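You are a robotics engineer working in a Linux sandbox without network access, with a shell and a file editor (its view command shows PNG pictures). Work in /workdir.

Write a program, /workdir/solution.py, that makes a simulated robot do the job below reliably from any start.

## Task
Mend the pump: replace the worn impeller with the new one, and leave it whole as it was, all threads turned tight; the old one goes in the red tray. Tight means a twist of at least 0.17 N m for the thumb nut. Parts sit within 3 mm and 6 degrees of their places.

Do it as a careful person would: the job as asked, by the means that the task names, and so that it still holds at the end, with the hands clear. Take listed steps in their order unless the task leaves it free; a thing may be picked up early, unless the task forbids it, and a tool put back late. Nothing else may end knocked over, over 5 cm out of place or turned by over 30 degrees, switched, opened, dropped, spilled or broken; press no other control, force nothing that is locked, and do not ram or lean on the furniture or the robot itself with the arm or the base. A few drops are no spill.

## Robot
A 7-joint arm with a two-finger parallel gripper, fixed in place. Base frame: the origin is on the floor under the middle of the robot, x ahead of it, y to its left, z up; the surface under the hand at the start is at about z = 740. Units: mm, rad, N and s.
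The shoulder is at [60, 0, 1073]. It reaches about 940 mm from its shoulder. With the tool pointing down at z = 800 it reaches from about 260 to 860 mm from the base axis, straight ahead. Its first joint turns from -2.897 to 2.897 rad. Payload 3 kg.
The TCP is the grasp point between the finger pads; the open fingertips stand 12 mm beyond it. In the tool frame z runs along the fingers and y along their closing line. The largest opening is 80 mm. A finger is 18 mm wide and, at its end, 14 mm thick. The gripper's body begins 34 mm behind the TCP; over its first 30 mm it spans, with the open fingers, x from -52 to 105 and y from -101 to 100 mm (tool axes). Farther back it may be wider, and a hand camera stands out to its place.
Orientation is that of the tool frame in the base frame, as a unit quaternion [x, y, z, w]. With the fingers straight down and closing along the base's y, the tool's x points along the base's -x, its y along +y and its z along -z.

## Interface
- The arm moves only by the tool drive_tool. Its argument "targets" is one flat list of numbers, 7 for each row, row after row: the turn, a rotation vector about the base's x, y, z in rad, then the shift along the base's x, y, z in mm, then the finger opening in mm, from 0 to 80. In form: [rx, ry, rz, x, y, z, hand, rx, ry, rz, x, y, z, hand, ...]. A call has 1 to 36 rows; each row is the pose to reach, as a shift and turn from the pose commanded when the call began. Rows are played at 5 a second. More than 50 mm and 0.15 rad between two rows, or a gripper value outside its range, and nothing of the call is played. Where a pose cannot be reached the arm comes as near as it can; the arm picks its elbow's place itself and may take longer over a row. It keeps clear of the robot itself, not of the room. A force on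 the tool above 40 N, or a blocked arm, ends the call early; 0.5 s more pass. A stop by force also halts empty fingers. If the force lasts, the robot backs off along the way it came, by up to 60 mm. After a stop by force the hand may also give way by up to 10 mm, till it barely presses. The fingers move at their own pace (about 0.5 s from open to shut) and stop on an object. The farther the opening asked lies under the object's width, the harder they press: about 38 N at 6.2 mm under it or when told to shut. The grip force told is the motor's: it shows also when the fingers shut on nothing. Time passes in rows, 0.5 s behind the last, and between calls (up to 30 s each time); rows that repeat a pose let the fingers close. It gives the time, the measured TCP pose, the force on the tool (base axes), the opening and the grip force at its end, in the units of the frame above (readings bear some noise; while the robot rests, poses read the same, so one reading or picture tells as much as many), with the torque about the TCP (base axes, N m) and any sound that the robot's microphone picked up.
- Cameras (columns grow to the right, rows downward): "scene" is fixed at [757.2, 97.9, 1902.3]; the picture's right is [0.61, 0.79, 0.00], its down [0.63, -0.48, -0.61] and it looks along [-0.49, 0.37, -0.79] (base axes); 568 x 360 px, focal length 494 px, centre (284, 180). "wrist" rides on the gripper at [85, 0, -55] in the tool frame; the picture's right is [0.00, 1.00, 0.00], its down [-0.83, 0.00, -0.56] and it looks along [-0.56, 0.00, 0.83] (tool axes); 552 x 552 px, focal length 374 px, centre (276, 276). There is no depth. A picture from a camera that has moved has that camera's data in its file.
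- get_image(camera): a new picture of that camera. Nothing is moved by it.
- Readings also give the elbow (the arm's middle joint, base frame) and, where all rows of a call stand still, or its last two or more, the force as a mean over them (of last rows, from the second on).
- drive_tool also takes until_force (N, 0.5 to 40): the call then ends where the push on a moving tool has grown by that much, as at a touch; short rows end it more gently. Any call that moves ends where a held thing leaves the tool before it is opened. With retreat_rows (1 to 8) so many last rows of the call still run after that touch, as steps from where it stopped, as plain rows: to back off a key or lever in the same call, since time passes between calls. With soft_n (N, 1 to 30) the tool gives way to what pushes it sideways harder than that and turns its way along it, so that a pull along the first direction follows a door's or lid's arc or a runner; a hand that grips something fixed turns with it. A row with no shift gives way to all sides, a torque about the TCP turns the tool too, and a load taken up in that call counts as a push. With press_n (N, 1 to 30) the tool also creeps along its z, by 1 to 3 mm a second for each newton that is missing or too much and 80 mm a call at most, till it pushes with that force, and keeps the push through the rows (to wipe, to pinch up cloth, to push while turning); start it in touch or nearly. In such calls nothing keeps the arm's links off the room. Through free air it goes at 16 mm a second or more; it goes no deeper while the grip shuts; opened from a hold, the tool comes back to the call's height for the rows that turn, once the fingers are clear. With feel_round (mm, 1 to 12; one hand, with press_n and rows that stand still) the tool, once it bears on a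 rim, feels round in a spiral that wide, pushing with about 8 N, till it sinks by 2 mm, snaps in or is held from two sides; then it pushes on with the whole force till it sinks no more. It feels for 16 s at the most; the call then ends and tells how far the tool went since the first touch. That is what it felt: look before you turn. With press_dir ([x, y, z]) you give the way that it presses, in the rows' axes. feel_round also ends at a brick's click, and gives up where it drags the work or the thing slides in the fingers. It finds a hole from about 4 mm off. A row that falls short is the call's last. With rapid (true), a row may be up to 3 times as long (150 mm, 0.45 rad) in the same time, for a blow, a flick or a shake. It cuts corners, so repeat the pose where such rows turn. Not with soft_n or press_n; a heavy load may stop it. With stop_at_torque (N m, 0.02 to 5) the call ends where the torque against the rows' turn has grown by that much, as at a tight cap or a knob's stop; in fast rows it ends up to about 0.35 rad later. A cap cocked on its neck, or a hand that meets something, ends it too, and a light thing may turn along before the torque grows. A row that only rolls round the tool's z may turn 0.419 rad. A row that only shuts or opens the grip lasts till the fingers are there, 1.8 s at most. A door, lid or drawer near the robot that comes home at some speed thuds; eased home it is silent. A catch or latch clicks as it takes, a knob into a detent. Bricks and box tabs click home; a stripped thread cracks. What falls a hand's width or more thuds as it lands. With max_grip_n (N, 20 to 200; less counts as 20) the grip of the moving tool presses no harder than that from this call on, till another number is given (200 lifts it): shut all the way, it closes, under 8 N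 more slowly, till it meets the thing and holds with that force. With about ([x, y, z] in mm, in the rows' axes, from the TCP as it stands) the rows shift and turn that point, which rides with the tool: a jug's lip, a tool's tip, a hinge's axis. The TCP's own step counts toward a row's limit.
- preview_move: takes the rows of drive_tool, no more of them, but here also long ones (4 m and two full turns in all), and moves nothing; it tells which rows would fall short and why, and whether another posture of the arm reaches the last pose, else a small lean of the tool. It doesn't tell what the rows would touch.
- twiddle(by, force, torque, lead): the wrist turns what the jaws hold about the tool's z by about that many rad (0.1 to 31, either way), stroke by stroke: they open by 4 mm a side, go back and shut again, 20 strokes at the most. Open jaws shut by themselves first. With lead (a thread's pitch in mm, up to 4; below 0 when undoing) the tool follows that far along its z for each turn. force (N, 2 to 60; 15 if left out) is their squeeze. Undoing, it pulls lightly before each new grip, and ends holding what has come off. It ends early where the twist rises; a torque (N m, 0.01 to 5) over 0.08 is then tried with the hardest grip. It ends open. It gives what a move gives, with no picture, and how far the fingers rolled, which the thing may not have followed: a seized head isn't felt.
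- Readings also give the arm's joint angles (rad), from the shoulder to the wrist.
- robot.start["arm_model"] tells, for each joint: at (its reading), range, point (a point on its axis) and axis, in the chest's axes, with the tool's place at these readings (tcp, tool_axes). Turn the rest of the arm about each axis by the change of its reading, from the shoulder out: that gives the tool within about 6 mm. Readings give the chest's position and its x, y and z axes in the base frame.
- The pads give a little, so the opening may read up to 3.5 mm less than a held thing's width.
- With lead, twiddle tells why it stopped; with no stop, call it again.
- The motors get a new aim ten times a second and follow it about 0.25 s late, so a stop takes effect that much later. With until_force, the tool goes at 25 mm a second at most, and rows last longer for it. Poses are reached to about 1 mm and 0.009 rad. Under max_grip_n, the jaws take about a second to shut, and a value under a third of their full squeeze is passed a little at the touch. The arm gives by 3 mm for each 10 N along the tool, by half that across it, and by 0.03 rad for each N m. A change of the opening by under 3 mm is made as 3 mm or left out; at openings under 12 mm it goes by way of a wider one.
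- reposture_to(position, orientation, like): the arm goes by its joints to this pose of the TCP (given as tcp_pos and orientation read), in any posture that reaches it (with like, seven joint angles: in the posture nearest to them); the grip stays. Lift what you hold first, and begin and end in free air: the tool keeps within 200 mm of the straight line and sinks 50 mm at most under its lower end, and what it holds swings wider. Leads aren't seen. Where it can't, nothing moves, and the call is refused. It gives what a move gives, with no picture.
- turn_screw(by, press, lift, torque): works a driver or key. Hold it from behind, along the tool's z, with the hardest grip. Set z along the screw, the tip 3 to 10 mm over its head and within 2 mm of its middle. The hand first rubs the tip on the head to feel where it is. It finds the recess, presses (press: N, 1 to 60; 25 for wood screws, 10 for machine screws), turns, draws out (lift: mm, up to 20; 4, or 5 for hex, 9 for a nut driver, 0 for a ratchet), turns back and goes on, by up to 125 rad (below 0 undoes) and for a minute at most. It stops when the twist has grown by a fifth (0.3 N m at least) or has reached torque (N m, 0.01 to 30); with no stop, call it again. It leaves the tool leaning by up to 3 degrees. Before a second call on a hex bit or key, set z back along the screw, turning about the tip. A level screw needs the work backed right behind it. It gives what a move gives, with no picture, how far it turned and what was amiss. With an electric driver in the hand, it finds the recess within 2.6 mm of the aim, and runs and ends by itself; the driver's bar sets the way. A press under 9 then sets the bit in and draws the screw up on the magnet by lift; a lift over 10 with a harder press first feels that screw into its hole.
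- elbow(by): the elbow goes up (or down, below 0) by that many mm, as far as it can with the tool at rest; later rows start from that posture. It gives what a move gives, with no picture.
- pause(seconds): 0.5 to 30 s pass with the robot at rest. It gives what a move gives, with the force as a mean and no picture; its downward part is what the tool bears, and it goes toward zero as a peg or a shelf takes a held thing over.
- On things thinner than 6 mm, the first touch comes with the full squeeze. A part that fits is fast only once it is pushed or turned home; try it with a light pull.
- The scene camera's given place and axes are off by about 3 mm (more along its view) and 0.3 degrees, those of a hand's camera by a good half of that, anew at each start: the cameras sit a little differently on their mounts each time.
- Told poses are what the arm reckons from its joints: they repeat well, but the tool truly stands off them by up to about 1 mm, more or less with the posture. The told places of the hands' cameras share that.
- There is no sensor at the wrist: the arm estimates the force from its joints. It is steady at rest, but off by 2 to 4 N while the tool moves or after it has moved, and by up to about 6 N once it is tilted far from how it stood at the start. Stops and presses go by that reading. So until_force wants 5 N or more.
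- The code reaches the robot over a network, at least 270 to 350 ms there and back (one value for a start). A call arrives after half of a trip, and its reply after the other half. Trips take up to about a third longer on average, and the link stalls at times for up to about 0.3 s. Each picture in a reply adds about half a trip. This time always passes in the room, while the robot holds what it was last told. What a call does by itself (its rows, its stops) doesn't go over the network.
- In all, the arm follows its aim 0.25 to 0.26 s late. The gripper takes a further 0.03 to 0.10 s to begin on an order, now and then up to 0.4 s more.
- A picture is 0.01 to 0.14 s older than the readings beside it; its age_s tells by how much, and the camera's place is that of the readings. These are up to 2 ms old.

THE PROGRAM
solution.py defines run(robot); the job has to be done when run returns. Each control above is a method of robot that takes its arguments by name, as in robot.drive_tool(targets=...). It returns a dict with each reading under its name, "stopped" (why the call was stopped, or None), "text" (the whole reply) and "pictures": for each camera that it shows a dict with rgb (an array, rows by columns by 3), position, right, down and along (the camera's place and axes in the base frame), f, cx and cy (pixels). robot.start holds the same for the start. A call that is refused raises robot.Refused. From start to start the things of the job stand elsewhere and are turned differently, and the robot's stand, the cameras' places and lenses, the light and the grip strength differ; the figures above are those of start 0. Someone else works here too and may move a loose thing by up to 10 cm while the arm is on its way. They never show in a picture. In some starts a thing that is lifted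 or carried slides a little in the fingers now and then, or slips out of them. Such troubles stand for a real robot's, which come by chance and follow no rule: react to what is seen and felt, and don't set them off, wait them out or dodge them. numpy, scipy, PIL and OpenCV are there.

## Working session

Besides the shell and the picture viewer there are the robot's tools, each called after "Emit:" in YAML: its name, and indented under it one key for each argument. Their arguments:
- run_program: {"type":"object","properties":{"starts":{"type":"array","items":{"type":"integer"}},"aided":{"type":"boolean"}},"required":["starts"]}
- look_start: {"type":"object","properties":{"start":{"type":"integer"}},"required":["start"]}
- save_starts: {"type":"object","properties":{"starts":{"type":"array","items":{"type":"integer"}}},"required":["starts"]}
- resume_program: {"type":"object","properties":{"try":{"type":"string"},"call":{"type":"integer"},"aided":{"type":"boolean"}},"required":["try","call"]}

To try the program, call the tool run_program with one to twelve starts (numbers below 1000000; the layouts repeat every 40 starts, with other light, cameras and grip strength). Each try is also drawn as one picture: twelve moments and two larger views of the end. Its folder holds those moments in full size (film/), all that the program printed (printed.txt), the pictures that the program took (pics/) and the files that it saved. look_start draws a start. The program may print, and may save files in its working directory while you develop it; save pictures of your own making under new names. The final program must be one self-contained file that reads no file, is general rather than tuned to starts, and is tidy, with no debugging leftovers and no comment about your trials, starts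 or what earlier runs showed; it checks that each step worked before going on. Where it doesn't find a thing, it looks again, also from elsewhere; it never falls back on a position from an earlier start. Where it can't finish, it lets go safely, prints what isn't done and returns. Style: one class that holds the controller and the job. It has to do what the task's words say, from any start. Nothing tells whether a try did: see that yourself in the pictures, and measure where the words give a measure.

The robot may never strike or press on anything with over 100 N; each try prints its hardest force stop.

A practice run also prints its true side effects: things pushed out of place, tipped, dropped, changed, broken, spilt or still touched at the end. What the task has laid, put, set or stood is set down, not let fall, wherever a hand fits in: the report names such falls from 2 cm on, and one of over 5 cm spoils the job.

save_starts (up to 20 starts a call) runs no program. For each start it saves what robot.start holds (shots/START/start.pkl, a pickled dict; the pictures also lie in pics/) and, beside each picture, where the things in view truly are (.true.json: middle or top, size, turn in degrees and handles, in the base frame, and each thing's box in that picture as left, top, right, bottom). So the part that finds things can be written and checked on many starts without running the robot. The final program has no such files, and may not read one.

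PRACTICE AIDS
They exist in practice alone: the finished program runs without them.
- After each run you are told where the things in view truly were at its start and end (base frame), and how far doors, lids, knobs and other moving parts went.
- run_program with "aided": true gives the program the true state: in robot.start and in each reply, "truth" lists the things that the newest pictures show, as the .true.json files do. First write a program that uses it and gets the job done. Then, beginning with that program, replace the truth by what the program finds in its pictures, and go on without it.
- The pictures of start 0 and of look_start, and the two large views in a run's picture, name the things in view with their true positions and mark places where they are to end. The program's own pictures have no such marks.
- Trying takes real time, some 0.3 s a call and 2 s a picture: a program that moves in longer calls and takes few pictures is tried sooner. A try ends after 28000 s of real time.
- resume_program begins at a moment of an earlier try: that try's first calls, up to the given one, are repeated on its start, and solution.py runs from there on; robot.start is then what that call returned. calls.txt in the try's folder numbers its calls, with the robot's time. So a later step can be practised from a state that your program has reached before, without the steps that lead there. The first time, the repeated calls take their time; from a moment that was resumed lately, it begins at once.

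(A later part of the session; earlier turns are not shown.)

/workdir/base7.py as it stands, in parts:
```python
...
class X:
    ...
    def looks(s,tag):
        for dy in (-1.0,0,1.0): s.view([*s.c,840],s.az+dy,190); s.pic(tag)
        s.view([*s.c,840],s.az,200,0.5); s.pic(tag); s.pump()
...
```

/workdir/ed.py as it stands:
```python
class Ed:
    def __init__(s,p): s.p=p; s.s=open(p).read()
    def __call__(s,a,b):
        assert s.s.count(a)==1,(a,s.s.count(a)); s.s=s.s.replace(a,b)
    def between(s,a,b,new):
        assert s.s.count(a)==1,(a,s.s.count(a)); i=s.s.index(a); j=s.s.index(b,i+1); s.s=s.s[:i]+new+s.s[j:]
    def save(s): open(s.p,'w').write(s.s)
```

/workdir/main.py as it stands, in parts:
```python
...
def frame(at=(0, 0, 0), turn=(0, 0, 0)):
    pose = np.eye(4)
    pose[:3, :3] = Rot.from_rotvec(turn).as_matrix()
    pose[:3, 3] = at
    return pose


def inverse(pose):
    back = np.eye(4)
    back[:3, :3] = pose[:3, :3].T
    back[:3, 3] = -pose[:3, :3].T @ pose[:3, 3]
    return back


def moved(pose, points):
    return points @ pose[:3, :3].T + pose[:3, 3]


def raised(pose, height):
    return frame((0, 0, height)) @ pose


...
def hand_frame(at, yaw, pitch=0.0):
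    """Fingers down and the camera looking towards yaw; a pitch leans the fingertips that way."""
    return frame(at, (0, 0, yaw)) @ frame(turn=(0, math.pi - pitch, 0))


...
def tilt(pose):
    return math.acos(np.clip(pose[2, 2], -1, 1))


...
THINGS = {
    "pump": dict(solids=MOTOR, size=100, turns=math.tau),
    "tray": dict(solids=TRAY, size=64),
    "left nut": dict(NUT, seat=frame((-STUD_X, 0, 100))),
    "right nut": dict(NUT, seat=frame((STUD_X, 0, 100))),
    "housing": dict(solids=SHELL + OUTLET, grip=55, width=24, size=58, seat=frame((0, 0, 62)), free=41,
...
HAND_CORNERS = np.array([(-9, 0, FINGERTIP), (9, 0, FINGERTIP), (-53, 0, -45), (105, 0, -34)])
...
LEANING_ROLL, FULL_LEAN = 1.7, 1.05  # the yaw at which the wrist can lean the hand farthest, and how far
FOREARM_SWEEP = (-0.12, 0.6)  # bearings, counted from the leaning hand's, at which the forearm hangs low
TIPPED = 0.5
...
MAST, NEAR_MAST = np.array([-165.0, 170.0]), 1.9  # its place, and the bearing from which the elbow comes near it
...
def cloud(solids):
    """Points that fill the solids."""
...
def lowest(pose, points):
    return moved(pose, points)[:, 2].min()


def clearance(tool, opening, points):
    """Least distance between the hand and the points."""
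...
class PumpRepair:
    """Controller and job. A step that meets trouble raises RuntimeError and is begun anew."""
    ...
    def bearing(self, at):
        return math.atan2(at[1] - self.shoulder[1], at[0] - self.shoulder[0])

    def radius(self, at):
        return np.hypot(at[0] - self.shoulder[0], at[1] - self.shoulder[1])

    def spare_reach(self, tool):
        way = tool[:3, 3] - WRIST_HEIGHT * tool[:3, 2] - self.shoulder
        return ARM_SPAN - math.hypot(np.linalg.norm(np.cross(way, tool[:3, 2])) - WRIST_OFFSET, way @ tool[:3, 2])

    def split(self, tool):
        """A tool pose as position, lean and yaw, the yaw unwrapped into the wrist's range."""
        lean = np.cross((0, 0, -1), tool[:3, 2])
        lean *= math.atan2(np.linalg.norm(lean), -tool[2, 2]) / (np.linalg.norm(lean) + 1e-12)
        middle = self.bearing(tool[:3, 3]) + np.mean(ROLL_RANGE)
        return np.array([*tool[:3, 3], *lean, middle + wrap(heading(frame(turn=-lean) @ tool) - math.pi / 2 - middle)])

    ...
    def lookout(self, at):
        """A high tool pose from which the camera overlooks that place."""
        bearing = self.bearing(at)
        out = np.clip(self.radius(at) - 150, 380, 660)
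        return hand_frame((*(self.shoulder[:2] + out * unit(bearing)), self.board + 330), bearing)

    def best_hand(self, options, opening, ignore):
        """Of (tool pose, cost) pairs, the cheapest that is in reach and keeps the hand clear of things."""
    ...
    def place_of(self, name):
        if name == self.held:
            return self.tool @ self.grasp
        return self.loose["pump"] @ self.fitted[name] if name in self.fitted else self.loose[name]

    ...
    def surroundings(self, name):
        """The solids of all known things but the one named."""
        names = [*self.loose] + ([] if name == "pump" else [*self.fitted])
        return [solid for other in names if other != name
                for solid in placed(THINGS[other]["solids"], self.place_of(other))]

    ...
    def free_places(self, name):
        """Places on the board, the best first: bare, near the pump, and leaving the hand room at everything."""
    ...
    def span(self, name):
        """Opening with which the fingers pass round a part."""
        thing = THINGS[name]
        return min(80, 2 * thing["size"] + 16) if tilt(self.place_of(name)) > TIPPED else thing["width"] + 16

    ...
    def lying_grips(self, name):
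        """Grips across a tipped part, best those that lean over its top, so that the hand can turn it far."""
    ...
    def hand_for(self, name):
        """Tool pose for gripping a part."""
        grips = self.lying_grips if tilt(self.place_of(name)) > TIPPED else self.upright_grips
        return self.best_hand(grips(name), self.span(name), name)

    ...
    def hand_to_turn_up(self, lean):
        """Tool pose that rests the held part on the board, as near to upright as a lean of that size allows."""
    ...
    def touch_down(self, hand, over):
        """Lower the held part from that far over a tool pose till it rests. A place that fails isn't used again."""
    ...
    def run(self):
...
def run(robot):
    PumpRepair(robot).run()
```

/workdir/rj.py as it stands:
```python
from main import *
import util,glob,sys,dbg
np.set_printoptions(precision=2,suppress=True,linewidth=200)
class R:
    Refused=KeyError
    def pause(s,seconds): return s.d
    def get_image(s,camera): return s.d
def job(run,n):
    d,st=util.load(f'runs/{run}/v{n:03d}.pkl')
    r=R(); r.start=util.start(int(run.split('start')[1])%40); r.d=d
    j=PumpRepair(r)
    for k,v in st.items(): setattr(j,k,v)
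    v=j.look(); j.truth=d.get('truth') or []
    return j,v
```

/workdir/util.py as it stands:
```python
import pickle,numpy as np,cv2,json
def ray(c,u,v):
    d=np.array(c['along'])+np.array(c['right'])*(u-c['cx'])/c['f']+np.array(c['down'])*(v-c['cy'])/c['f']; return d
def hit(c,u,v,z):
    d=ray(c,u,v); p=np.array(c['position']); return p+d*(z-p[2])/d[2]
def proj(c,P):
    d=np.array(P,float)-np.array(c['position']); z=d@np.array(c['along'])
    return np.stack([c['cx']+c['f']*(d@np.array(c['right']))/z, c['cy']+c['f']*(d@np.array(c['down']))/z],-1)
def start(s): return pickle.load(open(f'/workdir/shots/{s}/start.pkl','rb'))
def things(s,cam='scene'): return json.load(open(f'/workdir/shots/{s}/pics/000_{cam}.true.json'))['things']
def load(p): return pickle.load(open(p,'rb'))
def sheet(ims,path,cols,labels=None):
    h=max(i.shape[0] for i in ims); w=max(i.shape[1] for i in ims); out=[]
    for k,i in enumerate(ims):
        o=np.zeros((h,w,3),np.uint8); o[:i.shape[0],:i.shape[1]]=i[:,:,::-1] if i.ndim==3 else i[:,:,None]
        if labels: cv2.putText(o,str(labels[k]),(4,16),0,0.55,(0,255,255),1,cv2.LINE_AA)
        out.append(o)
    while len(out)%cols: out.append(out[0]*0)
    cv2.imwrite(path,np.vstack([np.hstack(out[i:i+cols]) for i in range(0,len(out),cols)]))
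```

```bash
cd /workdir && cat > ev13.py <<'EOF'
from rj import *
import main,sys,collections,copy
from multiprocessing import Pool
def settle(name,pose,board):
    th=THINGS[name]; pts=cloud(th['solids']); down=pose[:3,:3].T@np.array([0,0,-1.])
    rests=[np.eye(4)]+[frame(turn=(0,t,0))@frame(turn=(0,0,-s)) for t,s in np.radians(th['lies'])]
    t=tilt(pose)
    if t<0.6: r=np.array([0,0,-1.])
    elif name=='housing': r=max([q[:3,:3].T@np.array([0,0,-1.]) for q in rests[1:]],key=lambda d:d@down)
    else:
        a=min(np.radians(th['lies'])[:,0],key=lambda a:abs(a-t)); h=down[:2]/np.linalg.norm(down[:2]); r=np.array([*(h*np.sin(a)),-np.cos(a)])
    w=pose[:3,:3]@r; ax=np.cross(w,[0,0,-1.]); ang=math.atan2(np.linalg.norm(ax),-w[2]); c=moved(pose,pts.mean(0))
    p=frame(c,ax/(np.linalg.norm(ax)+1e-9)*ang)@frame(-c)@pose
    return raised(p,board-lowest(p,pts))
def one(run):
    rng=np.random.default_rng(int(run.split('start')[1])); out=[]
    L=open(f'runs/{run}/log.txt').read().split('\n'); looks={}; step=None
    for l in L:
        if ' STEP ' in l: step=l.split('STEP ')[1]
        if ' LOOK ' in l and step not in looks: looks[step]=int(l.split()[2])
    for step,name in (('start_nut left nut','left nut'),('put_on new impeller','new impeller'),('put_on housing','housing')):
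        if step not in looks: continue
        for rep in range(2):
            j,_=job(run,looks[step]); th=THINGS[name]; pts=cloud(th['solids'])
            if name not in j.loose: continue
            t,s=np.radians(th['lies'][rng.integers(len(th['lies']))])
            p=frame(j.loose[name][:3,3],(0,0,rng.uniform(0,6.3)))@frame(turn=(0,t,0))@frame(turn=(0,0,-s)); j.loose[name]=raised(p,j.board-lowest(p,pts))
            res='loop'
            try:
                for i in range(8):
                    pose=j.loose[name]; j.tool=j.lookout(pose[:2,3]); hand=j.hand_for(name); j.held,j.grasp=name,inverse(hand)@pose; j.tool=hand; del j.loose[name]
                    if j.grasp[2,2]<-math.cos(0.85): res=i; break
                    j.tool=j.hand_to_turn_up(FULL_LEAN); j.loose[name]=settle(name,j.place_of(name),j.board); j.held=None
            except RuntimeError as e: res=f'noway{i}{"H" if j.held else ""}'
            out.append((name,res))
    return run,out
if __name__=='__main__':
    A=[r[5:] for r in sorted(glob.glob('runs/038_*')+glob.glob('runs/044_*')+glob.glob('runs/025_*'))]
    C=collections.Counter()
    with Pool(4) as P:
        for r,o in P.map(one,A):
            C.update(o)
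            if any(isinstance(x[1],str) for x in o): print(r,o)
    for k in sorted(C,key=str): print(k,C[k])
EOF
OMP_NUM_THREADS=1 timeout 560 python ev13.py
```

```text
025_start1 [('left nut', 1), ('left nut', 'loop'), ('new impeller', 'loop'), ('new impeller', 'loop'), ('housing', 'loop'), ('housing', 'loop')]
025_start11 [('left nut', 'loop'), ('left nut', 1), ('new impeller', 'loop'), ('new impeller', 'loop'), ('housing', 2), ('housing', 1)]
025_start12 [('left nut', 'loop'), ('left nut', 'loop'), ('new impeller', 2), ('new impeller', 2), ('housing', 'loop'), ('housing', 'loop')]
025_start13 [('left nut', 'loop'), ('left nut', 'loop'), ('new impeller', 'loop'), ('new impeller', 'noway1'), ('housing', 'loop'), ('housing', 'loop')]
025_start2 [('left nut', 'loop'), ('left nut', 'noway0'), ('new impeller', 1), ('new impeller', 1), ('housing', 2), ('housing', 2)]
025_start22 [('left nut', 'noway1'), ('left nut', 1), ('new impeller', 'loop'), ('new impeller', 'loop'), ('housing', 2), ('housing', 'loop')]
025_start4 [('left nut', 'loop'), ('left nut', 'loop'), ('new impeller', 'noway1'), ('new impeller', 'loop'), ('housing', 'loop'), ('housing', 'loop')]
025_start5 [('left nut', 'noway1'), ('left nut', 'noway1'), ('new impeller', 2), ('new impeller', 'noway0'), ('housing', 2), ('housing', 2)]
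025_start6 [('left nut', 1), ('left nut', 'loop'), ('new impeller', 'loop'), ('new impeller', 'loop'), ('housing', 2), ('housing', 'loop')]
025_start7 [('left nut', 'loop'), ('left nut', 'loop'), ('new impeller', 3), ('new impeller', 'noway0'), ('housing', 2), ('housing', 1)]
025_start8 [('left nut', 'noway1'), ('left nut', 'loop'), ('new impeller', 'loop'), ('new impeller', 'loop'), ('housing', 'loop'), ('housing', 3)]
038_start216 [('left nut', 'loop'), ('left nut', 'loop'), ('new impeller', 1), ('new impeller', 'loop'), ('housing', 'loop'), ('housing', 'loop')]
038_start217 [('left nut', 'loop'), ('left nut', 'loop'), ('new impeller', 3), ('new impeller', 3), ('housing', 1), ('housing', 'loop')]
038_start218 [('left nut', 2), ('left nut', 2), ('new impeller', 'loop'), ('new impeller', 'loop'), ('housing', 'loop'), ('housing', 1)]
038_start219 [('left nut', 2), ('left nut', 2), ('new impeller', 'loop'), ('new impeller', 'loop'), ('housing', 3), ('housing', 1)]
038_start220 [('left nut', 'loop'), ('left nut', 'loop'), ('new impeller', 2), ('new impeller', 2), ('housing', 2), ('housing', 'loop')]
038_start221 [('left nut', 1), ('left nut', 'noway0'), ('new impeller', 'loop'), ('new impeller', 'loop'), ('housing', 'loop'), ('housing', 2)]
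038_start222 [('left nut', 1), ('left nut', 1), ('new impeller', 'loop'), ('new impeller', 'loop'), ('housing', 1), ('housing', 2)]
038_start223 [('left nut', 'loop'), ('left nut', 'loop'), ('new impeller', 2), ('new impeller', 2), ('housing', 'loop'), ('housing', 2)]
038_start224 [('left nut', 2), ('left nut', 2), ('new impeller', 1), ('new impeller', 'loop'), ('housing', 'loop'), ('housing', 2)]
038_start225 [('left nut', 'loop'), ('left nut', 'loop'), ('new impeller', 2), ('new impeller', 'noway0'), ('housing', 2), ('housing', 3)]
038_start226 [('left nut', 'loop'), ('left nut', 'loop'), ('new impeller', 'loop'), ('new impeller', 'loop'), ('housing', 2), ('housing', 2)]
038_start227 [('left nut', 'loop'), ('left nut', 'loop'), ('new impeller', 2), ('new impeller', 2), ('housing', 1), ('housing', 1)]
044_start228 [('left nut', 'loop'), ('left nut', 'loop'), ('new impeller', 3), ('new impeller', 2), ('housing', 'loop'), ('housing', 3)]
044_start229 [('left nut', 2), ('left nut', 2), ('new impeller', 'loop'), ('new impeller', 'noway0'), ('housing', 2), ('housing', 'loop')]
044_start230 [('left nut', 'loop'), ('left nut', 1), ('new impeller', 'loop'), ('new impeller', 'loop'), ('housing', 'noway0'), ('housing', 2)]
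044_start231 [('left nut', 1), ('left nut', 'loop'), ('new impeller', 1), ('new impeller', 3), ('housing', 'loop'), ('housing', 'loop')]
044_start232 [('left nut', 'loop'), ('left nut', 'loop'), ('new impeller', 'loop'), ('new impeller', 'noway0'), ('housing', 3), ('housing', 2)]
044_start233 [('left nut', 'loop'), ('left nut', 'loop'), ('new impeller', 'loop'), ('new impeller', 1), ('housing', 1), ('housing', 1)]
044_start234 [('left nut', 'loop'), ('left nut', 'loop'), ('new impeller', 'loop'), ('new impeller', 1), ('housing', 'loop'), ('housing', 'loop')]
044_start235 [('left nut', 2), ('left nut', 1), ('new impeller', 'loop'), ('new impeller', 'loop'), ('housing', 'loop'), ('housing', 'loop')]
044_start236 [('left nut', 'loop'), ('left nut', 'loop'), ('new impeller', 'loop'), ('new impeller', 'loop'), ('housing', 1), ('housing', 1)]
044_start237 [('left nut', 'loop'), ('left nut', 2), ('new impeller', 'loop'), ('new impeller', 'loop'), ('housing', 'loop'), ('housing', 1)]
044_start238 [('left nut', 'noway1'), ('left nut', 1), ('new impeller', 'loop'), ('new impeller', 'loop'), ('housing', 3), ('housing', 'loop')]
044_start239 [('left nut', 2), ('left nut', 1), ('new impeller', 'loop'), ('new impeller', 'loop'), ('housing', 2), ('housing', 2)]
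('housing', 'loop') 29
('housing', 'noway0') 1
('housing', 1) 13
('housing', 2) 21
('housing', 3) 6
('left nut', 'loop') 40
('left nut', 'noway0') 2
('left nut', 'noway1') 5
('left nut', 1) 12
('left nut', 2) 11
('new impeller', 'loop') 40
('new impeller', 'noway0') 5
('new impeller', 'noway1') 2
('new impeller', 1) 7
('new impeller', 2) 11
('new impeller', 3) 5
```

```bash
cd /workdir && cat > ev14.py <<'EOF'
from ev13 import *
def trace(run,step,name):
    L=open(f'runs/{run}/log.txt').read().split('\n'); looks={}; st=None
    for l in L:
        if ' STEP ' in l: st=l.split('STEP ')[1]
        if ' LOOK ' in l and st not in looks: looks[st]=int(l.split()[2])
    j,_=job(run,looks[step]); th=THINGS[name]; pts=cloud(th['solids']); t,s=np.radians(th['lies'][0])
    p=frame(j.loose[name][:3,3],(0,0,1))@frame(turn=(0,t,0))@frame(turn=(0,0,-s)); j.loose[name]=raised(p,j.board-lowest(p,pts))
    print(run,name,{k:v[:2,3].round() for k,v in j.loose.items()})
    for i in range(3):
        pose=j.loose[name]; j.tool=j.lookout(pose[:2,3]); P=cloud(j.surroundings(name))
        print('  at',pose[:3,3],'tilt',round(tilt(pose),2),'bearing',round(j.bearing(pose[:2,3]),2),'rad',round(j.radius(pose[:2,3])))
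        for tool,c in j.lying_grips(name): print('      cost',round(c,1),'roll',round(j.split(tool)[6]-j.bearing(tool[:3,3]),2),'spare',round(j.spare_reach(tool)),'clear',round(clearance(tool,j.span(name),P)))
        hand=j.hand_for(name); j.held,j.grasp=name,inverse(hand)@pose; j.tool=hand; del j.loose[name]
        print('   grasp z',j.grasp[:3,2])
        if j.grasp[2,2]<-math.cos(0.85): break
        j.tool=j.hand_to_turn_up(FULL_LEAN); print('   released tilt',round(tilt(j.place_of(name)),2),'hand',round(math.pi-tilt(j.tool),2)); j.loose[name]=settle(name,j.place_of(name),j.board); j.held=None
trace('044_start228','start_nut left nut','left nut')
trace('044_start235','put_on new impeller','new impeller')
trace('044_start235','put_on housing','housing')
EOF
python ev14.py
```

```text
044_start228 left nut {'pump': array([636.,  13.]), 'tray': array([ 631., -287.]), 'left nut': array([ 673., -158.]), 'right nut': array([745., 148.]), 'worn impeller': array([ 631., -287.])}
  at [ 672.58 -158.36  761.45] tilt 1.57 bearing -0.25 rad 633
      cost 10 roll 1.24 spare 163 clear 6
   grasp z [-1. -0. -0.]
   released tilt 1.57 hand 0.0
  at [543.25 145.57 761.45] tilt 1.57 bearing 0.29 rad 505
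      cost 10 roll -1.44 spare 290 clear 39
      cost 5.0 roll 1.7 spare 290 clear 0
      cost 3.5 roll 1.7 spare 285 clear 0
      cost 2.0 roll 1.71 spare 278 clear 0
      cost 0.7 roll 1.71 spare 269 clear 0
   grasp z [-1.  0. -0.]
   released tilt 1.57 hand 0.0
  at [543.25 145.57 761.45] tilt 1.57 bearing 0.29 rad 505
      cost 10 roll -1.44 spare 290 clear 39
      cost 5.0 roll 1.7 spare 290 clear 0
      cost 3.5 roll 1.7 spare 285 clear 0
      cost 2.0 roll 1.71 spare 278 clear 0
      cost 0.7 roll 1.71 spare 269 clear 0
   grasp z [-1. -0. -0.]
   released tilt 1.57 hand 0.0
044_start235 new impeller {'pump': array([ 69., 619.]), 'tray': array([385., 604.]), 'new impeller': array([264., 560.]), 'left nut': array([232., 673.]), 'right nut': array([-75., 710.]), 'housing': array([-147.,  593.]), 'worn impeller': array([385., 604.])}
  at [263.51 559.82 766.72] tilt 2.06 bearing 1.22 rad 596
      cost 10 roll -0.22 spare 183 clear 13
      cost 5.1 roll 2.93 spare 183 clear 13
      cost 3.6 roll 2.93 spare 153 clear 7
      cost 2.1 roll 2.93 spare 120 clear 0
      cost 0.8 roll 2.93 spare 91 clear 0
   grasp z [0.88 0.   0.47]
   released tilt 1.01 hand 1.05
  at [-133.7   752.92  766.72] tilt 2.06 bearing 1.82 rad 777
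      cost 10 roll -1.42 spare 20 clear 12
      cost 5.0 roll 1.72 spare 20 clear 12
      cost 3.5 roll 1.72 spare 14 clear 11
      cost 2.0 roll 1.72 spare 7 clear 9
      cost 0.7 roll 1.72 spare 0 clear 8
   grasp z [0.98 0.   0.19]
   released tilt 0.71 hand 1.05
  at [-196.52  725.5   766.72] tilt 2.06 bearing 1.91 rad 770
      cost 10 roll -1.42 spare 27 clear 16
      cost 5.0 roll 1.72 spare 27 clear 16
      cost 3.5 roll 1.72 spare 22 clear 20
      cost 2.0 roll 1.72 spare 15 clear 8
      cost 0.7 roll 1.72 spare 8 clear 0
   grasp z [ 0.98 -0.    0.19]
   released tilt 0.71 hand 1.05
044_start235 housing {'pump': array([ 69., 619.]), 'tray': array([385., 604.]), 'left nut': array([232., 673.]), 'right nut': array([-75., 710.]), 'housing': array([-147.,  593.]), 'worn impeller': array([385., 604.])}
  at [-146.79  592.86  776.65] tilt 1.57 bearing 1.91 rad 628
      cost 10 roll -0.85 spare 141 clear 18
      cost 5.1 roll 2.3 spare 141 clear 17
      cost 3.6 roll 2.3 spare 120 clear 12
      cost 2.1 roll 2.3 spare 97 clear 10
      cost 0.8 roll 2.3 spare 75 clear 10
   grasp z [ 0.91  0.   -0.42]
   released tilt 0.09 hand 1.05
  at [-145.55  595.58  748.8 ] tilt 0.0 bearing 1.9 rad 630
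      cost 10 roll -1.44 spare 174 clear 94
      cost 5.0 roll 1.7 spare 174 clear 49
      cost 3.5 roll 1.71 spare 169 clear 35
      cost 2.0 roll 1.71 spare 162 clear 24
      cost 0.7 roll 1.71 spare 154 clear 10
   grasp z [-0. -0. -1.]
```

```bash
cd /workdir && sed -i 's/if t<0.6: r=/if t<(1.05 if "imp" in name else 0.75 if name=="housing" else 0.66): r=/' ev13.py && sed -i 's/if any(isinstance(x\[1\],str) for x in o): print(r,o)/if len(sys.argv)>1 and any(isinstance(x[1],str) for x in o): print(r,o)/' ev13.py && echo BEFORE && OMP_NUM_THREADS=1 timeout 280 python ev13.py && python - <<'EOF'
from ed import Ed
r=Ed('main.py')
r('''        cost = np.linalg.norm(points - taken["pump"], axis=1) + 0.3 * abs(radius - 620)
        for margin in margins:
            cost += 100 * np.maximum(-margin, 0) + 3 * np.maximum(45 - margin, 0)
        return points[cost.argsort()]
''','''        lack, crowding = (np.maximum(wanted - np.array(margins), 0).sum(0) for wanted in (0, 45))
        cost = np.linalg.norm(points - taken["pump"], axis=1) + 0.3 * abs(radius - 620) + 100 * lack + 3 * crowding
        order = cost.argsort()
        return points[order[lack[order] < lack[order[0]] + 2]]
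''')
r.between('''    def hand_to_turn_up(self, lean):''','''    def touch_down(''','''    def hindrance(self, at, obstacles):
        """How unfit a place is for leaning the hand there, and for gripping the part anew over its top."""
        bearing = self.bearing(at)
        regrips = [hand_frame((*at, self.board + 16), bearing + LEANING_ROLL, pitch) for pitch in (0, 0.43)]
        room = min(min(clearance(tool, 60, obstacles), self.spare_reach(tool)) for tool in regrips)
        swept = FOREARM_SWEEP[0] < self.bearing(self.loose["pump"][:2, 3]) - bearing < FOREARM_SWEEP[1]
        return max(0, 20 - room) + 30 * max(0, bearing - NEAR_MAST) + 100 * swept

    def hand_to_turn_up(self, lean):
        """Tool pose that rests the held part on the board, as near to upright as a lean of that size allows."""
        name, options = self.held, []
        points, obstacles, places = cloud(THINGS[name]["solids"]), cloud(self.surroundings(name)), self.free_places(name)
        over_top = self.grasp[0, 2] > -0.1
        for rank, at in enumerate(places[::1 + len(places) // 60]):
            yaw = self.bearing(at) + (LEANING_ROLL if over_top else LEANING_ROLL - math.pi)
            cost = 0.07 * rank + self.hindrance(at, obstacles)
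            for pitch in np.linspace(-lean, 0, 16) if over_top else [0]:
                tool = hand_frame((0, 0, 0), yaw, pitch)
                part = tool @ self.grasp
                tool = frame((*(at - moved(part, points.mean(0))[:2]), self.board - lowest(part, points))) @ tool
                if lowest(tool, HAND_CORNERS) > self.board + 1:
                    options.append((tool, cost + 10 * tilt(part)))
        return self.best_hand(options, min(80, 2 * THINGS[name]["size"] + 22), name)

''')
r('''        for tried in range(6):
            try:''','''        for tried in range(15):
            try:''')
r.save()
EOF
echo AFTER; OMP_NUM_THREADS=1 timeout 290 python ev13.py v
```

```text
BEFORE
('housing', 'loop') 29
('housing', 'noway0') 1
('housing', 1) 13
('housing', 2) 21
('housing', 3) 6
('left nut', 'loop') 40
('left nut', 'noway0') 2
('left nut', 'noway1') 5
('left nut', 1) 12
('left nut', 2) 11
('new impeller', 'loop') 14
('new impeller', 'noway0') 5
('new impeller', 'noway1') 1
('new impeller', 1) 16
('new impeller', 2) 29
('new impeller', 3) 5
AFTER
025_start1 [('left nut', 1), ('left nut', 2), ('new impeller', 2), ('new impeller', 2), ('housing', 2), ('housing', 'loop')]
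025_start12 [('left nut', 2), ('left nut', 2), ('new impeller', 2), ('new impeller', 2), ('housing', 'loop'), ('housing', 'loop')]
025_start13 [('left nut', 2), ('left nut', 2), ('new impeller', 2), ('new impeller', 1), ('housing', 'loop'), ('housing', 'loop')]
025_start2 [('left nut', 2), ('left nut', 'noway0'), ('new impeller', 1), ('new impeller', 1), ('housing', 2), ('housing', 2)]
025_start22 [('left nut', 2), ('left nut', 1), ('new impeller', 'loop'), ('new impeller', 'loop'), ('housing', 2), ('housing', 'loop')]
025_start4 [('left nut', 2), ('left nut', 2), ('new impeller', 'loop'), ('new impeller', 'loop'), ('housing', 'loop'), ('housing', 'loop')]
025_start5 [('left nut', 2), ('left nut', 2), ('new impeller', 2), ('new impeller', 'noway0'), ('housing', 2), ('housing', 2)]
025_start6 [('left nut', 1), ('left nut', 2), ('new impeller', 2), ('new impeller', 2), ('housing', 2), ('housing', 'loop')]
025_start7 [('left nut', 2), ('left nut', 2), ('new impeller', 2), ('new impeller', 'noway0'), ('housing', 2), ('housing', 1)]
025_start8 [('left nut', 2), ('left nut', 2), ('new impeller', 2), ('new impeller', 2), ('housing', 'loop'), ('housing', 3)]
038_start217 [('left nut', 'loop'), ('left nut', 'loop'), ('new impeller', 'loop'), ('new impeller', 'loop'), ('housing', 1), ('housing', 'loop')]
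038_start218 [('left nut', 2), ('left nut', 2), ('new impeller', 2), ('new impeller', 2), ('housing', 'loop'), ('housing', 1)]
038_start219 [('left nut', 'loop'), ('left nut', 'loop'), ('new impeller', 'loop'), ('new impeller', 'loop'), ('housing', 'noway0H'), ('housing', 'noway0H')]
038_start220 [('left nut', 2), ('left nut', 2), ('new impeller', 2), ('new impeller', 2), ('housing', 2), ('housing', 'loop')]
038_start221 [('left nut', 1), ('left nut', 'noway0'), ('new impeller', 2), ('new impeller', 2), ('housing', 'loop'), ('housing', 2)]
038_start222 [('left nut', 1), ('left nut', 1), ('new impeller', 'loop'), ('new impeller', 'loop'), ('housing', 1), ('housing', 2)]
038_start223 [('left nut', 2), ('left nut', 2), ('new impeller', 2), ('new impeller', 2), ('housing', 'loop'), ('housing', 2)]
038_start224 [('left nut', 2), ('left nut', 2), ('new impeller', 1), ('new impeller', 2), ('housing', 'loop'), ('housing', 2)]
038_start225 [('left nut', 'loop'), ('left nut', 'loop'), ('new impeller', 1), ('new impeller', 'noway0'), ('housing', 2), ('housing', 3)]
044_start228 [('left nut', 2), ('left nut', 2), ('new impeller', 1), ('new impeller', 2), ('housing', 'loop'), ('housing', 3)]
044_start229 [('left nut', 2), ('left nut', 2), ('new impeller', 2), ('new impeller', 'noway0'), ('housing', 2), ('housing', 'loop')]
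044_start230 [('left nut', 2), ('left nut', 1), ('new impeller', 2), ('new impeller', 2), ('housing', 'noway0'), ('housing', 2)]
044_start231 [('left nut', 1), ('left nut', 2), ('new impeller', 1), ('new impeller', 1), ('housing', 'loop'), ('housing', 'loop')]
044_start232 [('left nut', 2), ('left nut', 2), ('new impeller', 3), ('new impeller', 'noway0'), ('housing', 3), ('housing', 2)]
044_start234 [('left nut', 2), ('left nut', 2), ('new impeller', 2), ('new impeller', 1), ('housing', 'loop'), ('housing', 'loop')]
044_start235 [('left nut', 2), ('left nut', 1), ('new impeller', 2), ('new impeller', 2), ('housing', 'loop'), ('housing', 'loop')]
044_start236 [('left nut', 2), ('left nut', 2), ('new impeller', 'loop'), ('new impeller', 'loop'), ('housing', 1), ('housing', 1)]
044_start237 [('left nut', 2), ('left nut', 2), ('new impeller', 1), ('new impeller', 2), ('housing', 'loop'), ('housing', 1)]
044_start238 [('left nut', 2), ('left nut', 2), ('new impeller', 2), ('new impeller', 2), ('housing', 3), ('housing', 'loop')]
('housing', 'loop') 26
('housing', 'noway0') 1
('housing', 'noway0H') 2
('housing', 1) 12
('housing', 2) 24
('housing', 3) 5
('left nut', 'loop') 6
('left nut', 'noway0') 2
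('left nut', 1) 11
('left nut', 2) 51
('new impeller', 'loop') 12
('new impeller', 'noway0') 5
('new impeller', 1) 13
('new impeller', 2) 39
('new impeller', 3) 1
```

```bash
cd /workdir && cat > ev14.py <<'EOF'
from ev13 import *
def trace(run,step,name,k=0):
    L=open(f'runs/{run}/log.txt').read().split('\n'); looks={}; st=None
    for l in L:
        if ' STEP ' in l: st=l.split('STEP ')[1]
        if ' LOOK ' in l and st not in looks: looks[st]=int(l.split()[2])
    j,_=job(run,looks[step]); th=THINGS[name]; pts=cloud(th['solids']); t,s=np.radians(th['lies'][k])
    p=frame(j.loose[name][:3,3],(0,0,1))@frame(turn=(0,t,0))@frame(turn=(0,0,-s)); j.loose[name]=raised(p,j.board-lowest(p,pts))
    F=j.free_places(name); B=np.array([j.bearing(a) for a in F])-j.bearing(j.loose['pump'][:2,3])
    print(run,name,th['lies'][k],{k:v[:2,3].round() for k,v in j.loose.items()},'pump bearing',round(j.bearing(j.loose['pump'][:2,3]),2),len(F),'places; rel bearings',np.histogram(B,[-2,-0.9,-0.6,-0.3,0.12,0.3,0.6,2])[0])
    for i in range(3):
        pose=j.loose[name]; j.tool=j.lookout(pose[:2,3]); P=cloud(j.surroundings(name))
        print('  at',pose[:3,3],'tilt',round(tilt(pose),2),'bearing',round(j.bearing(pose[:2,3]),2),'rad',round(j.radius(pose[:2,3])), [(round(c,1),round(j.split(tool)[6]-j.bearing(tool[:3,3]),1),round(j.spare_reach(tool)),round(clearance(tool,j.span(name),P))) for tool,c in j.lying_grips(name)][:5])
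        hand=j.hand_for(name); j.held,j.grasp=name,inverse(hand)@pose; j.tool=hand; del j.loose[name]
        if j.grasp[2,2]<-math.cos(0.85): break
        try: j.tool=j.hand_to_turn_up(FULL_LEAN)
        except RuntimeError as e: print(e); break
        print('   grasp z',j.grasp[:3,2],'released tilt',round(tilt(j.place_of(name)),2),'hand',round(math.pi-tilt(j.tool),2)); j.loose[name]=settle(name,j.place_of(name),j.board); j.held=None
if __name__=='__main__':
    trace('038_start217','start_nut left nut','left nut')
    trace('038_start219','start_nut left nut','left nut')
    trace('044_start236','put_on new impeller','new impeller')
    trace('038_start222','put_on new impeller','new impeller')
    for k in (2,4,5,6): trace('044_start235','put_on housing','housing',k)
EOF
python ev14.py
```

```text
038_start217 left nut (90, 0) {'pump': array([396., 552.]), 'tray': array([680., 313.]), 'left nut': array([567., 526.]), 'right nut': array([459., 399.]), 'worn impeller': array([680., 313.])} pump bearing 1.02 851 places; rel bearings [  0  86 321 267 156  21   0]
  at [566.57 525.66 761.35] tilt 1.57 bearing 0.8 rad 730 [(10, np.float64(0.2), 61, 0), (np.float64(5.2), np.float64(3.3), 61, 10), (np.float64(3.7), np.float64(3.3), 30, 18), (np.float64(2.2), np.float64(3.3), -3, 27), (np.float64(0.9), np.float64(3.3), -32, 34)]
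   grasp z [ 0.99  0.   -0.15] released tilt 1.07 hand 0.35
  at [761.19 261.72 761.35] tilt 1.57 bearing 0.36 rad 749 [(10, np.float64(-1.4), 50, 25), (np.float64(5.0), np.float64(1.7), 50, 25), (np.float64(3.5), np.float64(1.7), 46, 28), (np.float64(2.0), np.float64(1.7), 39, 31), (np.float64(0.7), np.float64(1.7), 32, 31)]
   grasp z [ 0.91  0.   -0.42] released tilt 0.79 hand 0.35
  at [761.19 261.72 761.35] tilt 1.57 bearing 0.36 rad 749 [(10, np.float64(-1.4), 50, 25), (np.float64(5.0), np.float64(1.7), 50, 25), (np.float64(3.5), np.float64(1.7), 46, 28), (np.float64(2.0), np.float64(1.7), 39, 31), (np.float64(0.7), np.float64(1.7), 32, 31)]
   grasp z [ 0.91 -0.   -0.42] released tilt 0.79 hand 0.35
038_start219 left nut (90, 0) {'pump': array([724.,  64.]), 'tray': array([ 721., -335.]), 'left nut': array([680., 226.]), 'right nut': array([761., 226.]), 'worn impeller': array([ 720., -335.])} pump bearing 0.1 602 places; rel bearings [  0  46 182 118 171  85   0]
  at [679.62 226.22 761.75] tilt 1.57 bearing 0.35 rad 659 [(10, np.float64(0.6), 133, 0), (np.float64(5.2), np.float64(3.8), 133, 10), (np.float64(3.7), np.float64(3.8), 107, 18), (np.float64(2.2), np.float64(3.8), 80, 18), (np.float64(0.9), np.float64(3.8), 56, 16)]Traceback (most recent call last):
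  File "/workdir/ev14.py", line 21, in <module>
    trace('038_start219','start_nut left nut','left nut')
    ~~~~~^^^^^^^^^^^^^^^^^^^^^^^^^^^^^^^^^^^^^^^^^^^^^^^^
  File "/workdir/ev14.py", line 14, in trace
    hand=j.hand_for(name); j.held,j.grasp=name,inverse(hand)@pose; j.tool=hand; del j.loose[name]
  File "/workdir/main.py", line 905, in hand_for
    return self.best_hand(grips(name), self.span(name), name)
           ~~~~~~~~~~~~~~^^^^^^^^^^^^^^^^^^^^^^^^^^^^^^^^^^^^
  File "/workdir/main.py", line 577, in best_hand
    raise RuntimeError(f"the hand has no way to the {ignore}")
RuntimeError: the hand has no way to the left nut
```

```bash
cd /workdir && python - <<'EOF'
from ed import Ed
r=Ed('ev13.py')
r.between("    th=THINGS[name]; pts=cloud(th['solids']); down=","    w=pose[:3,:3]@r;",'''    th=THINGS[name]; pts=cloud(th['solids']); r=pose[:3,:3].T@np.array([0,0,-1.]); H=[]; M=[]
    for s in th['solids']:
        a,b,h=s['half']; t=np.arange(48)*math.tau/48
        ring=np.stack([a*np.cos(t),a*np.sin(t)],1) if s['round'] else np.array([(a,b),(a,-b),(-a,b),(-a,-b)])
        H+=[moved(s['pose'],np.column_stack([ring,np.full(len(ring),z)])) for z in (-h,h)]
        M.append((h*((a*a-(23.5 if a==28 else s['bore'])**2)*math.pi if s['round'] else 4*a*b)*(h>0.6),s['pose'][:3,3]))
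    H=np.vstack(H)-sum(m*p for m,p in M)/sum(m for m,p in M)
    for k in range(500):
        p=H[(H@r).argmax()]; g=p-(p@r)*r; r=r-0.01*g/(np.linalg.norm(g)+1e-9); r/=np.linalg.norm(r)
    if r[2]<-0.999: r=np.array([0,0,-1.])
''')
r.save()
r=Ed('main.py')
r.between('''    def hindrance(self, at, obstacles):''','''    def touch_down(''','''    def regrip_room(self, at, obstacles):
        """Room and reach that the hand has for gripping a part over its top, once it lies at a place."""
        grips = [hand_frame((*at, self.board + 16), self.bearing(at) + LEANING_ROLL, pitch) for pitch in (0, 0.43)]
        return min(min(clearance(tool, 60, obstacles), self.spare_reach(tool)) for tool in grips)

    def hand_to_turn_up(self, lean):
        """Tool pose that rests the held part on the board, as near to upright as a lean of that size allows."""
        name, pump = self.held, self.bearing(self.loose["pump"][:2, 3])
        points, obstacles, options = cloud(THINGS[name]["solids"]), cloud(self.surroundings(name)), []
        over_top = self.grasp[0, 2] > -0.1
        places = [at for at in self.free_places(name)
                  if not FOREARM_SWEEP[0] < pump - self.bearing(at) < FOREARM_SWEEP[1]]
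        for rank, at in enumerate(places[::1 + len(places) // 60]):
            yaw = self.bearing(at) + (LEANING_ROLL if over_top else LEANING_ROLL - math.pi)
            cost = 0.07 * rank + 30 * max(0, self.bearing(at) - NEAR_MAST)
            cramped = 0.5 * max(0, 20 - self.regrip_room(at, obstacles))
            for pitch in np.linspace(-lean, 0, 16) if over_top else [0]:
                tool = hand_frame((0, 0, 0), yaw, pitch)
                part = tool @ self.grasp
                tool = frame((*(at - moved(part, points.mean(0))[:2]), self.board - lowest(part, points))) @ tool
                if lowest(tool, HAND_CORNERS) > self.board + 1:
                    options.append((tool, cost + 10 * tilt(part) + (10 + cramped) * (tilt(part) > TIPPED)))
        return self.best_hand(options, min(80, 2 * THINGS[name]["size"] + 22), name)

''')
r.save()
EOF
OMP_NUM_THREADS=1 timeout 500 python ev13.py v
```

```text
025_start2 [('left nut', 2), ('left nut', 'noway0'), ('new impeller', 1), ('new impeller', 1), ('housing', 2), ('housing', 2)]
025_start22 [('left nut', 2), ('left nut', 1), ('new impeller', 'loop'), ('new impeller', 'loop'), ('housing', 2), ('housing', 2)]
025_start4 [('left nut', 2), ('left nut', 2), ('new impeller', 'noway1'), ('new impeller', 'loop'), ('housing', 2), ('housing', 1)]
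025_start5 [('left nut', 2), ('left nut', 2), ('new impeller', 2), ('new impeller', 'noway0'), ('housing', 1), ('housing', 1)]
025_start7 [('left nut', 2), ('left nut', 2), ('new impeller', 2), ('new impeller', 'noway0'), ('housing', 2), ('housing', 1)]
025_start8 [('left nut', 'loop'), ('left nut', 2), ('new impeller', 2), ('new impeller', 2), ('housing', 2), ('housing', 3)]
038_start219 [('left nut', 2), ('left nut', 4), ('new impeller', 2), ('new impeller', 3), ('housing', 'noway0H'), ('housing', 'noway0H')]
038_start221 [('left nut', 1), ('left nut', 'noway0'), ('new impeller', 2), ('new impeller', 2), ('housing', 1), ('housing', 1)]
038_start222 [('left nut', 1), ('left nut', 1), ('new impeller', 'loop'), ('new impeller', 'loop'), ('housing', 1), ('housing', 2)]
038_start225 [('left nut', 2), ('left nut', 2), ('new impeller', 1), ('new impeller', 'noway0'), ('housing', 2), ('housing', 3)]
044_start229 [('left nut', 2), ('left nut', 2), ('new impeller', 2), ('new impeller', 'noway0'), ('housing', 2), ('housing', 2)]
044_start230 [('left nut', 2), ('left nut', 1), ('new impeller', 1), ('new impeller', 2), ('housing', 'noway0'), ('housing', 2)]
044_start232 [('left nut', 2), ('left nut', 2), ('new impeller', 3), ('new impeller', 'noway0'), ('housing', 2), ('housing', 2)]
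044_start236 [('left nut', 3), ('left nut', 3), ('new impeller', 'loop'), ('new impeller', 'loop'), ('housing', 1), ('housing', 1)]
('housing', 'noway0') 1
('housing', 'noway0H') 2
('housing', 1) 27
('housing', 2) 37
('housing', 3) 3
('left nut', 'loop') 1
('left nut', 'noway0') 2
('left nut', 1) 15
('left nut', 2) 49
('left nut', 3) 2
('left nut', 4) 1
('new impeller', 'loop') 7
('new impeller', 'noway0') 5
('new impeller', 'noway1') 1
('new impeller', 1) 17
('new impeller', 2) 37
('new impeller', 3) 3
```

```bash
cd /workdir && python - <<'EOF' 2>&1 | sed 's/np.float64//g'
from ev14 import *
for a in (('044_start236','put_on new impeller','new impeller'),('038_start222','put_on new impeller','new impeller'),('025_start22','put_on new impeller','new impeller'),('025_start4','put_on new impeller','new impeller'),('038_start219','put_on housing','housing')):
    try: trace(*a)
    except RuntimeError as e: print(e)
EOF
```

```text
044_start236 new impeller (118, 45) {'pump': array([504., 598.]), 'tray': array([710., 369.]), 'new impeller': array([548., 443.]), 'left nut': array([631., 481.]), 'right nut': array([577., 364.]), 'housing': array([306., 688.]), 'worn impeller': array([709., 369.])} pump bearing 0.93 215 places; rel bearings [ 0  0 85 82 11 37  0]
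  at [548.07 443.28 767.32] tilt 2.06 bearing 0.74 rad 659 [(10, (0.3), 120, 0), ((5.2), (3.4), 120, 0), ((3.7), (3.4), 90, 0), ((2.2), (3.4), 58, 0), ((0.9), (3.4), 29, 0)]
the hand has no way to the new impeller
038_start222 new impeller (118, 45) {'pump': array([164., 696.]), 'tray': array([464., 751.]), 'new impeller': array([331., 706.]), 'left nut': array([317., 623.]), 'right nut': array([ 29., 776.]), 'housing': array([-53., 676.]), 'worn impeller': array([456., 738.])} pump bearing 1.42 218 places; rel bearings [ 0  0 58 22 41 97  0]
  at [331.24 705.77 766.72] tilt 2.06 bearing 1.2 rad 756 [(10, (-0.2), 25, 0), ((5.1), (2.9), 25, 12), ((3.6), (2.9), -6, 10), ((2.1), (2.9), -39, 0), ((0.8), (2.9), -68, 0)]
   grasp z [0.88 0.   0.47] released tilt 1.01 hand 1.05
  at [-142.52  649.17  748.8 ] tilt 0.0 bearing 1.87 rad 680 [(10, (-1.4), 121, 25), ((5.0), (1.7), 121, 7), ((3.5), (1.7), 116, 0), ((2.0), (1.7), 109, 0), ((0.7), (1.7), 102, 0)]
025_start22 new impeller (118, 45) {'pump': array([162., 694.]), 'tray': array([462., 750.]), 'new impeller': array([330., 705.]), 'left nut': array([314., 622.]), 'right nut': array([ 26., 776.]), 'housing': array([-54., 676.]), 'worn impeller': array([455., 743.])} pump bearing 1.43 212 places; rel bearings [ 0  0 60 21 36 95  0]
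  at [330.17 704.99 766.49] tilt 2.06 bearing 1.2 rad 755 [(10, (-0.2), 26, 0), ((5.1), (2.9), 26, 14), ((3.6), (2.9), -5, 8), ((2.1), (2.9), -38, 0), ((0.8), (2.9), -67, 0)]
   grasp z [0.88 0.   0.47] released tilt 1.01 hand 1.05
  at [-153.17  621.92  748.57] tilt 0.0 bearing 1.9 rad 657 [(10, (-1.4), 143, 26), ((5.0), (1.7), 143, 7), ((3.5), (1.7), 138, 0), ((2.0), (1.7), 131, 0), ((0.7), (1.7), 124, 0)]
025_start4 new impeller (118, 45) {'pump': array([ 56., 740.]), 'tray': array([273., 670.]), 'new impeller': array([168., 612.]), 'left nut': array([-13., 613.]), 'right nut': array([ 77., 612.]), 'housing': array([-140.,  649.]), 'worn impeller': array([272., 670.])} pump bearing 1.58 415 places; rel bearings [  0   0 120  48  58 189   0]
  at [167.83 611.96 767.47] tilt 2.06 bearing 1.4 rad 621 [(10, (-0.4), 159, 3), ((5.1), (2.8), 159, 3), ((3.6), (2.8), 130, 3), ((2.1), (2.8), 99, 0), ((0.8), (2.8), 71, 0)]
   grasp z [0.94 0.   0.33] released tilt 0.86 hand 1.05
  at [-247.27  675.97  749.55] tilt 0.0 bearing 2.0 rad 742 [(10, (-1.4), 59, 15), ((5.0), (1.7), 59, 7), ((3.5), (1.7), 54, 0), ((2.0), (1.7), 48, 0), ((0.7), (1.7), 41, 0)]
038_start219 housing (90, 70) {'pump': array([724.,  63.]), 'tray': array([ 721., -335.]), 'left nut': array([680., 226.]), 'right nut': array([761., 226.]), 'housing': array([ 779., -143.]), 'worn impeller': array([ 720., -335.])} pump bearing 0.09 236 places; rel bearings [  0   0 152  84   0   0   0]
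  at [ 779.32 -143.3   777.35] tilt 1.57 bearing -0.2 rad 733 [(10, (1.1), 49, 15)]
the hand has no way to the housing
```

```bash
cd /workdir && cp main.py main_057a.py && python - <<'EOF'
from ed import Ed
r=Ed('main.py')
r('''        self.pump_home = None  # the pump's pose before the hand was at it
''','''        self.turned_at = []  # places where tipped parts were put down; others are tried next
        self.pump_home = None  # the pump's pose before the hand was at it
''')
r('''            cost = 0.07 * rank + 30 * max(0, self.bearing(at) - NEAR_MAST)
''','''            cost = 0.07 * rank + 30 * max(0, self.bearing(at) - NEAR_MAST)
            cost += 3 * sum(math.dist(at, used) < 35 for used in self.turned_at)
''')
r('''        self.touch_down(self.hand_to_turn_up(lean), 25)
''','''        self.touch_down(self.hand_to_turn_up(lean), 25)
        self.turned_at.append(self.place_of(name)[:2, 3])
''')
r.save()
r=Ed('ev13.py')
r("j.tool=j.hand_to_turn_up(FULL_LEAN); ","j.tool=j.hand_to_turn_up(FULL_LEAN); j.turned_at.append(j.place_of(name)[:2,3]); ")
r.save()
EOF
OMP_NUM_THREADS=1 timeout 500 python ev13.py v | cut -c1-150
```

```text
025_start2 [('left nut', 2), ('left nut', 'noway0'), ('new impeller', 1), ('new impeller', 1), ('housing', 2), ('housing', 2)]
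025_start22 [('left nut', 2), ('left nut', 1), ('new impeller', 'loop'), ('new impeller', 'loop'), ('housing', 2), ('housing', 2)]
025_start4 [('left nut', 2), ('left nut', 2), ('new impeller', 'noway1'), ('new impeller', 6), ('housing', 2), ('housing', 1)]
025_start5 [('left nut', 2), ('left nut', 2), ('new impeller', 2), ('new impeller', 'noway0'), ('housing', 1), ('housing', 1)]
025_start7 [('left nut', 2), ('left nut', 2), ('new impeller', 2), ('new impeller', 'noway0'), ('housing', 2), ('housing', 1)]
038_start219 [('left nut', 2), ('left nut', 4), ('new impeller', 2), ('new impeller', 3), ('housing', 'noway0H'), ('housing', 'noway0H')]
038_start221 [('left nut', 1), ('left nut', 'noway0'), ('new impeller', 2), ('new impeller', 2), ('housing', 1), ('housing', 1)]
038_start222 [('left nut', 1), ('left nut', 1), ('new impeller', 'loop'), ('new impeller', 'loop'), ('housing', 1), ('housing', 2)]
038_start225 [('left nut', 2), ('left nut', 2), ('new impeller', 1), ('new impeller', 'noway0'), ('housing', 2), ('housing', 3)]
044_start229 [('left nut', 2), ('left nut', 2), ('new impeller', 2), ('new impeller', 'noway0'), ('housing', 2), ('housing', 2)]
044_start230 [('left nut', 2), ('left nut', 1), ('new impeller', 1), ('new impeller', 2), ('housing', 'noway0'), ('housing', 2)]
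044_start232 [('left nut', 2), ('left nut', 2), ('new impeller', 4), ('new impeller', 'noway0'), ('housing', 2), ('housing', 2)]
044_start236 [('left nut', 3), ('left nut', 3), ('new impeller', 'loop'), ('new impeller', 'loop'), ('housing', 1), ('housing', 1)]
('housing', 'noway0') 1
('housing', 'noway0H') 2
('housing', 1) 27
('housing', 2) 37
('housing', 3) 3
('left nut', 'noway0') 2
('left nut', 1) 15
('left nut', 2) 49
('left nut', 3) 3
('left nut', 4) 1
('new impeller', 'loop') 6
('new impeller', 'noway0') 5
('new impeller', 'noway1') 1
('new impeller', 1) 17
('new impeller', 2) 37
('new impeller', 3) 2
('new impeller', 4) 1
('new impeller', 6) 1
```

```bash
cd /workdir && cat > ev15.py <<'EOF'
from ev13 import *
import ev13
o=PumpRepair.hand_to_turn_up
def w(j,lean):
    t=o(j,lean); p=t@j.grasp
    if 'imp' in j.held:
        q=settle(j.held,p,j.board)
        print(j.held,'grasp',j.grasp[:3,2],'at',p[:2,3].round(),'rel',round(j.bearing(p[:2,3])-j.bearing(j.loose['pump'][:2,3]),2),'rad',round(j.radius(p[:2,3])),'hand',round(math.pi-tilt(t),2),'tilt',round(tilt(p),2),'->',round(tilt(q),2),'room',round(j.regrip_room(p[:2,3],cloud(j.surroundings(j.held)))))
    return t
PumpRepair.hand_to_turn_up=w
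print(one('038_start222')); print(one('044_start236'))
EOF
python ev15.py | awk 'NR<=6 || (NR>=17 && NR<=24)'
```

```text
new impeller grasp [ 0.3  -0.    0.96] at [-148.  647.] rel 0.46 rad 679 hand 0.91 tilt 1.93 -> 2.02 room 0
new impeller grasp [-0.9   0.    0.43] at [-165.  611.] rel 0.5 rad 651 hand 0.0 tilt 2.02 -> 2.02 room 0
new impeller grasp [-0.9   0.    0.43] at [-165.  683.] rel 0.47 rad 719 hand 0.0 tilt 2.02 -> 2.02 room 0
new impeller grasp [-0.9   0.    0.43] at [-174.  719.] rel 0.46 rad 756 hand 0.0 tilt 2.02 -> 2.02 room 0
new impeller grasp [-0.9  -0.    0.44] at [-165.  611.] rel 0.5 rad 651 hand 0.0 tilt 2.02 -> 2.02 room 0
new impeller grasp [-0.9   0.    0.43] at [-147.  647.] rel 0.46 rad 679 hand 0.0 tilt 2.02 -> 2.02 room 0
('038_start222', [('left nut', 1), ('left nut', 1), ('new impeller', 'loop'), ('new impeller', 'loop'), ('housing', 1), ('housing', 2)])
new impeller grasp [0.42 0.   0.91] at [184. 724.] rel 0.47 rad 735 hand 0.98 tilt 1.73 -> 2.02 room 0
new impeller grasp [-0.9   0.    0.44] at [211. 742.] rel 0.44 rad 757 hand 0.0 tilt 2.02 -> 2.02 room 0
new impeller grasp [-0.9   0.    0.44] at [211. 706.] rel 0.43 rad 722 hand 0.0 tilt 2.02 -> 2.02 room 0
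new impeller grasp [-0.9   0.    0.43] at [211. 742.] rel 0.44 rad 757 hand 0.0 tilt 2.02 -> 2.02 room 0
new impeller grasp [-0.9  -0.    0.44] at [211. 706.] rel 0.43 rad 722 hand 0.0 tilt 2.02 -> 2.02 room 0
new impeller grasp [-0.9  -0.    0.43] at [211. 742.] rel 0.44 rad 757 hand 0.0 tilt 2.02 -> 2.02 room 0
new impeller grasp [-0.9   0.    0.44] at [211. 706.] rel 0.43 rad 722 hand 0.0 tilt 2.02 -> 2.02 room 0
```

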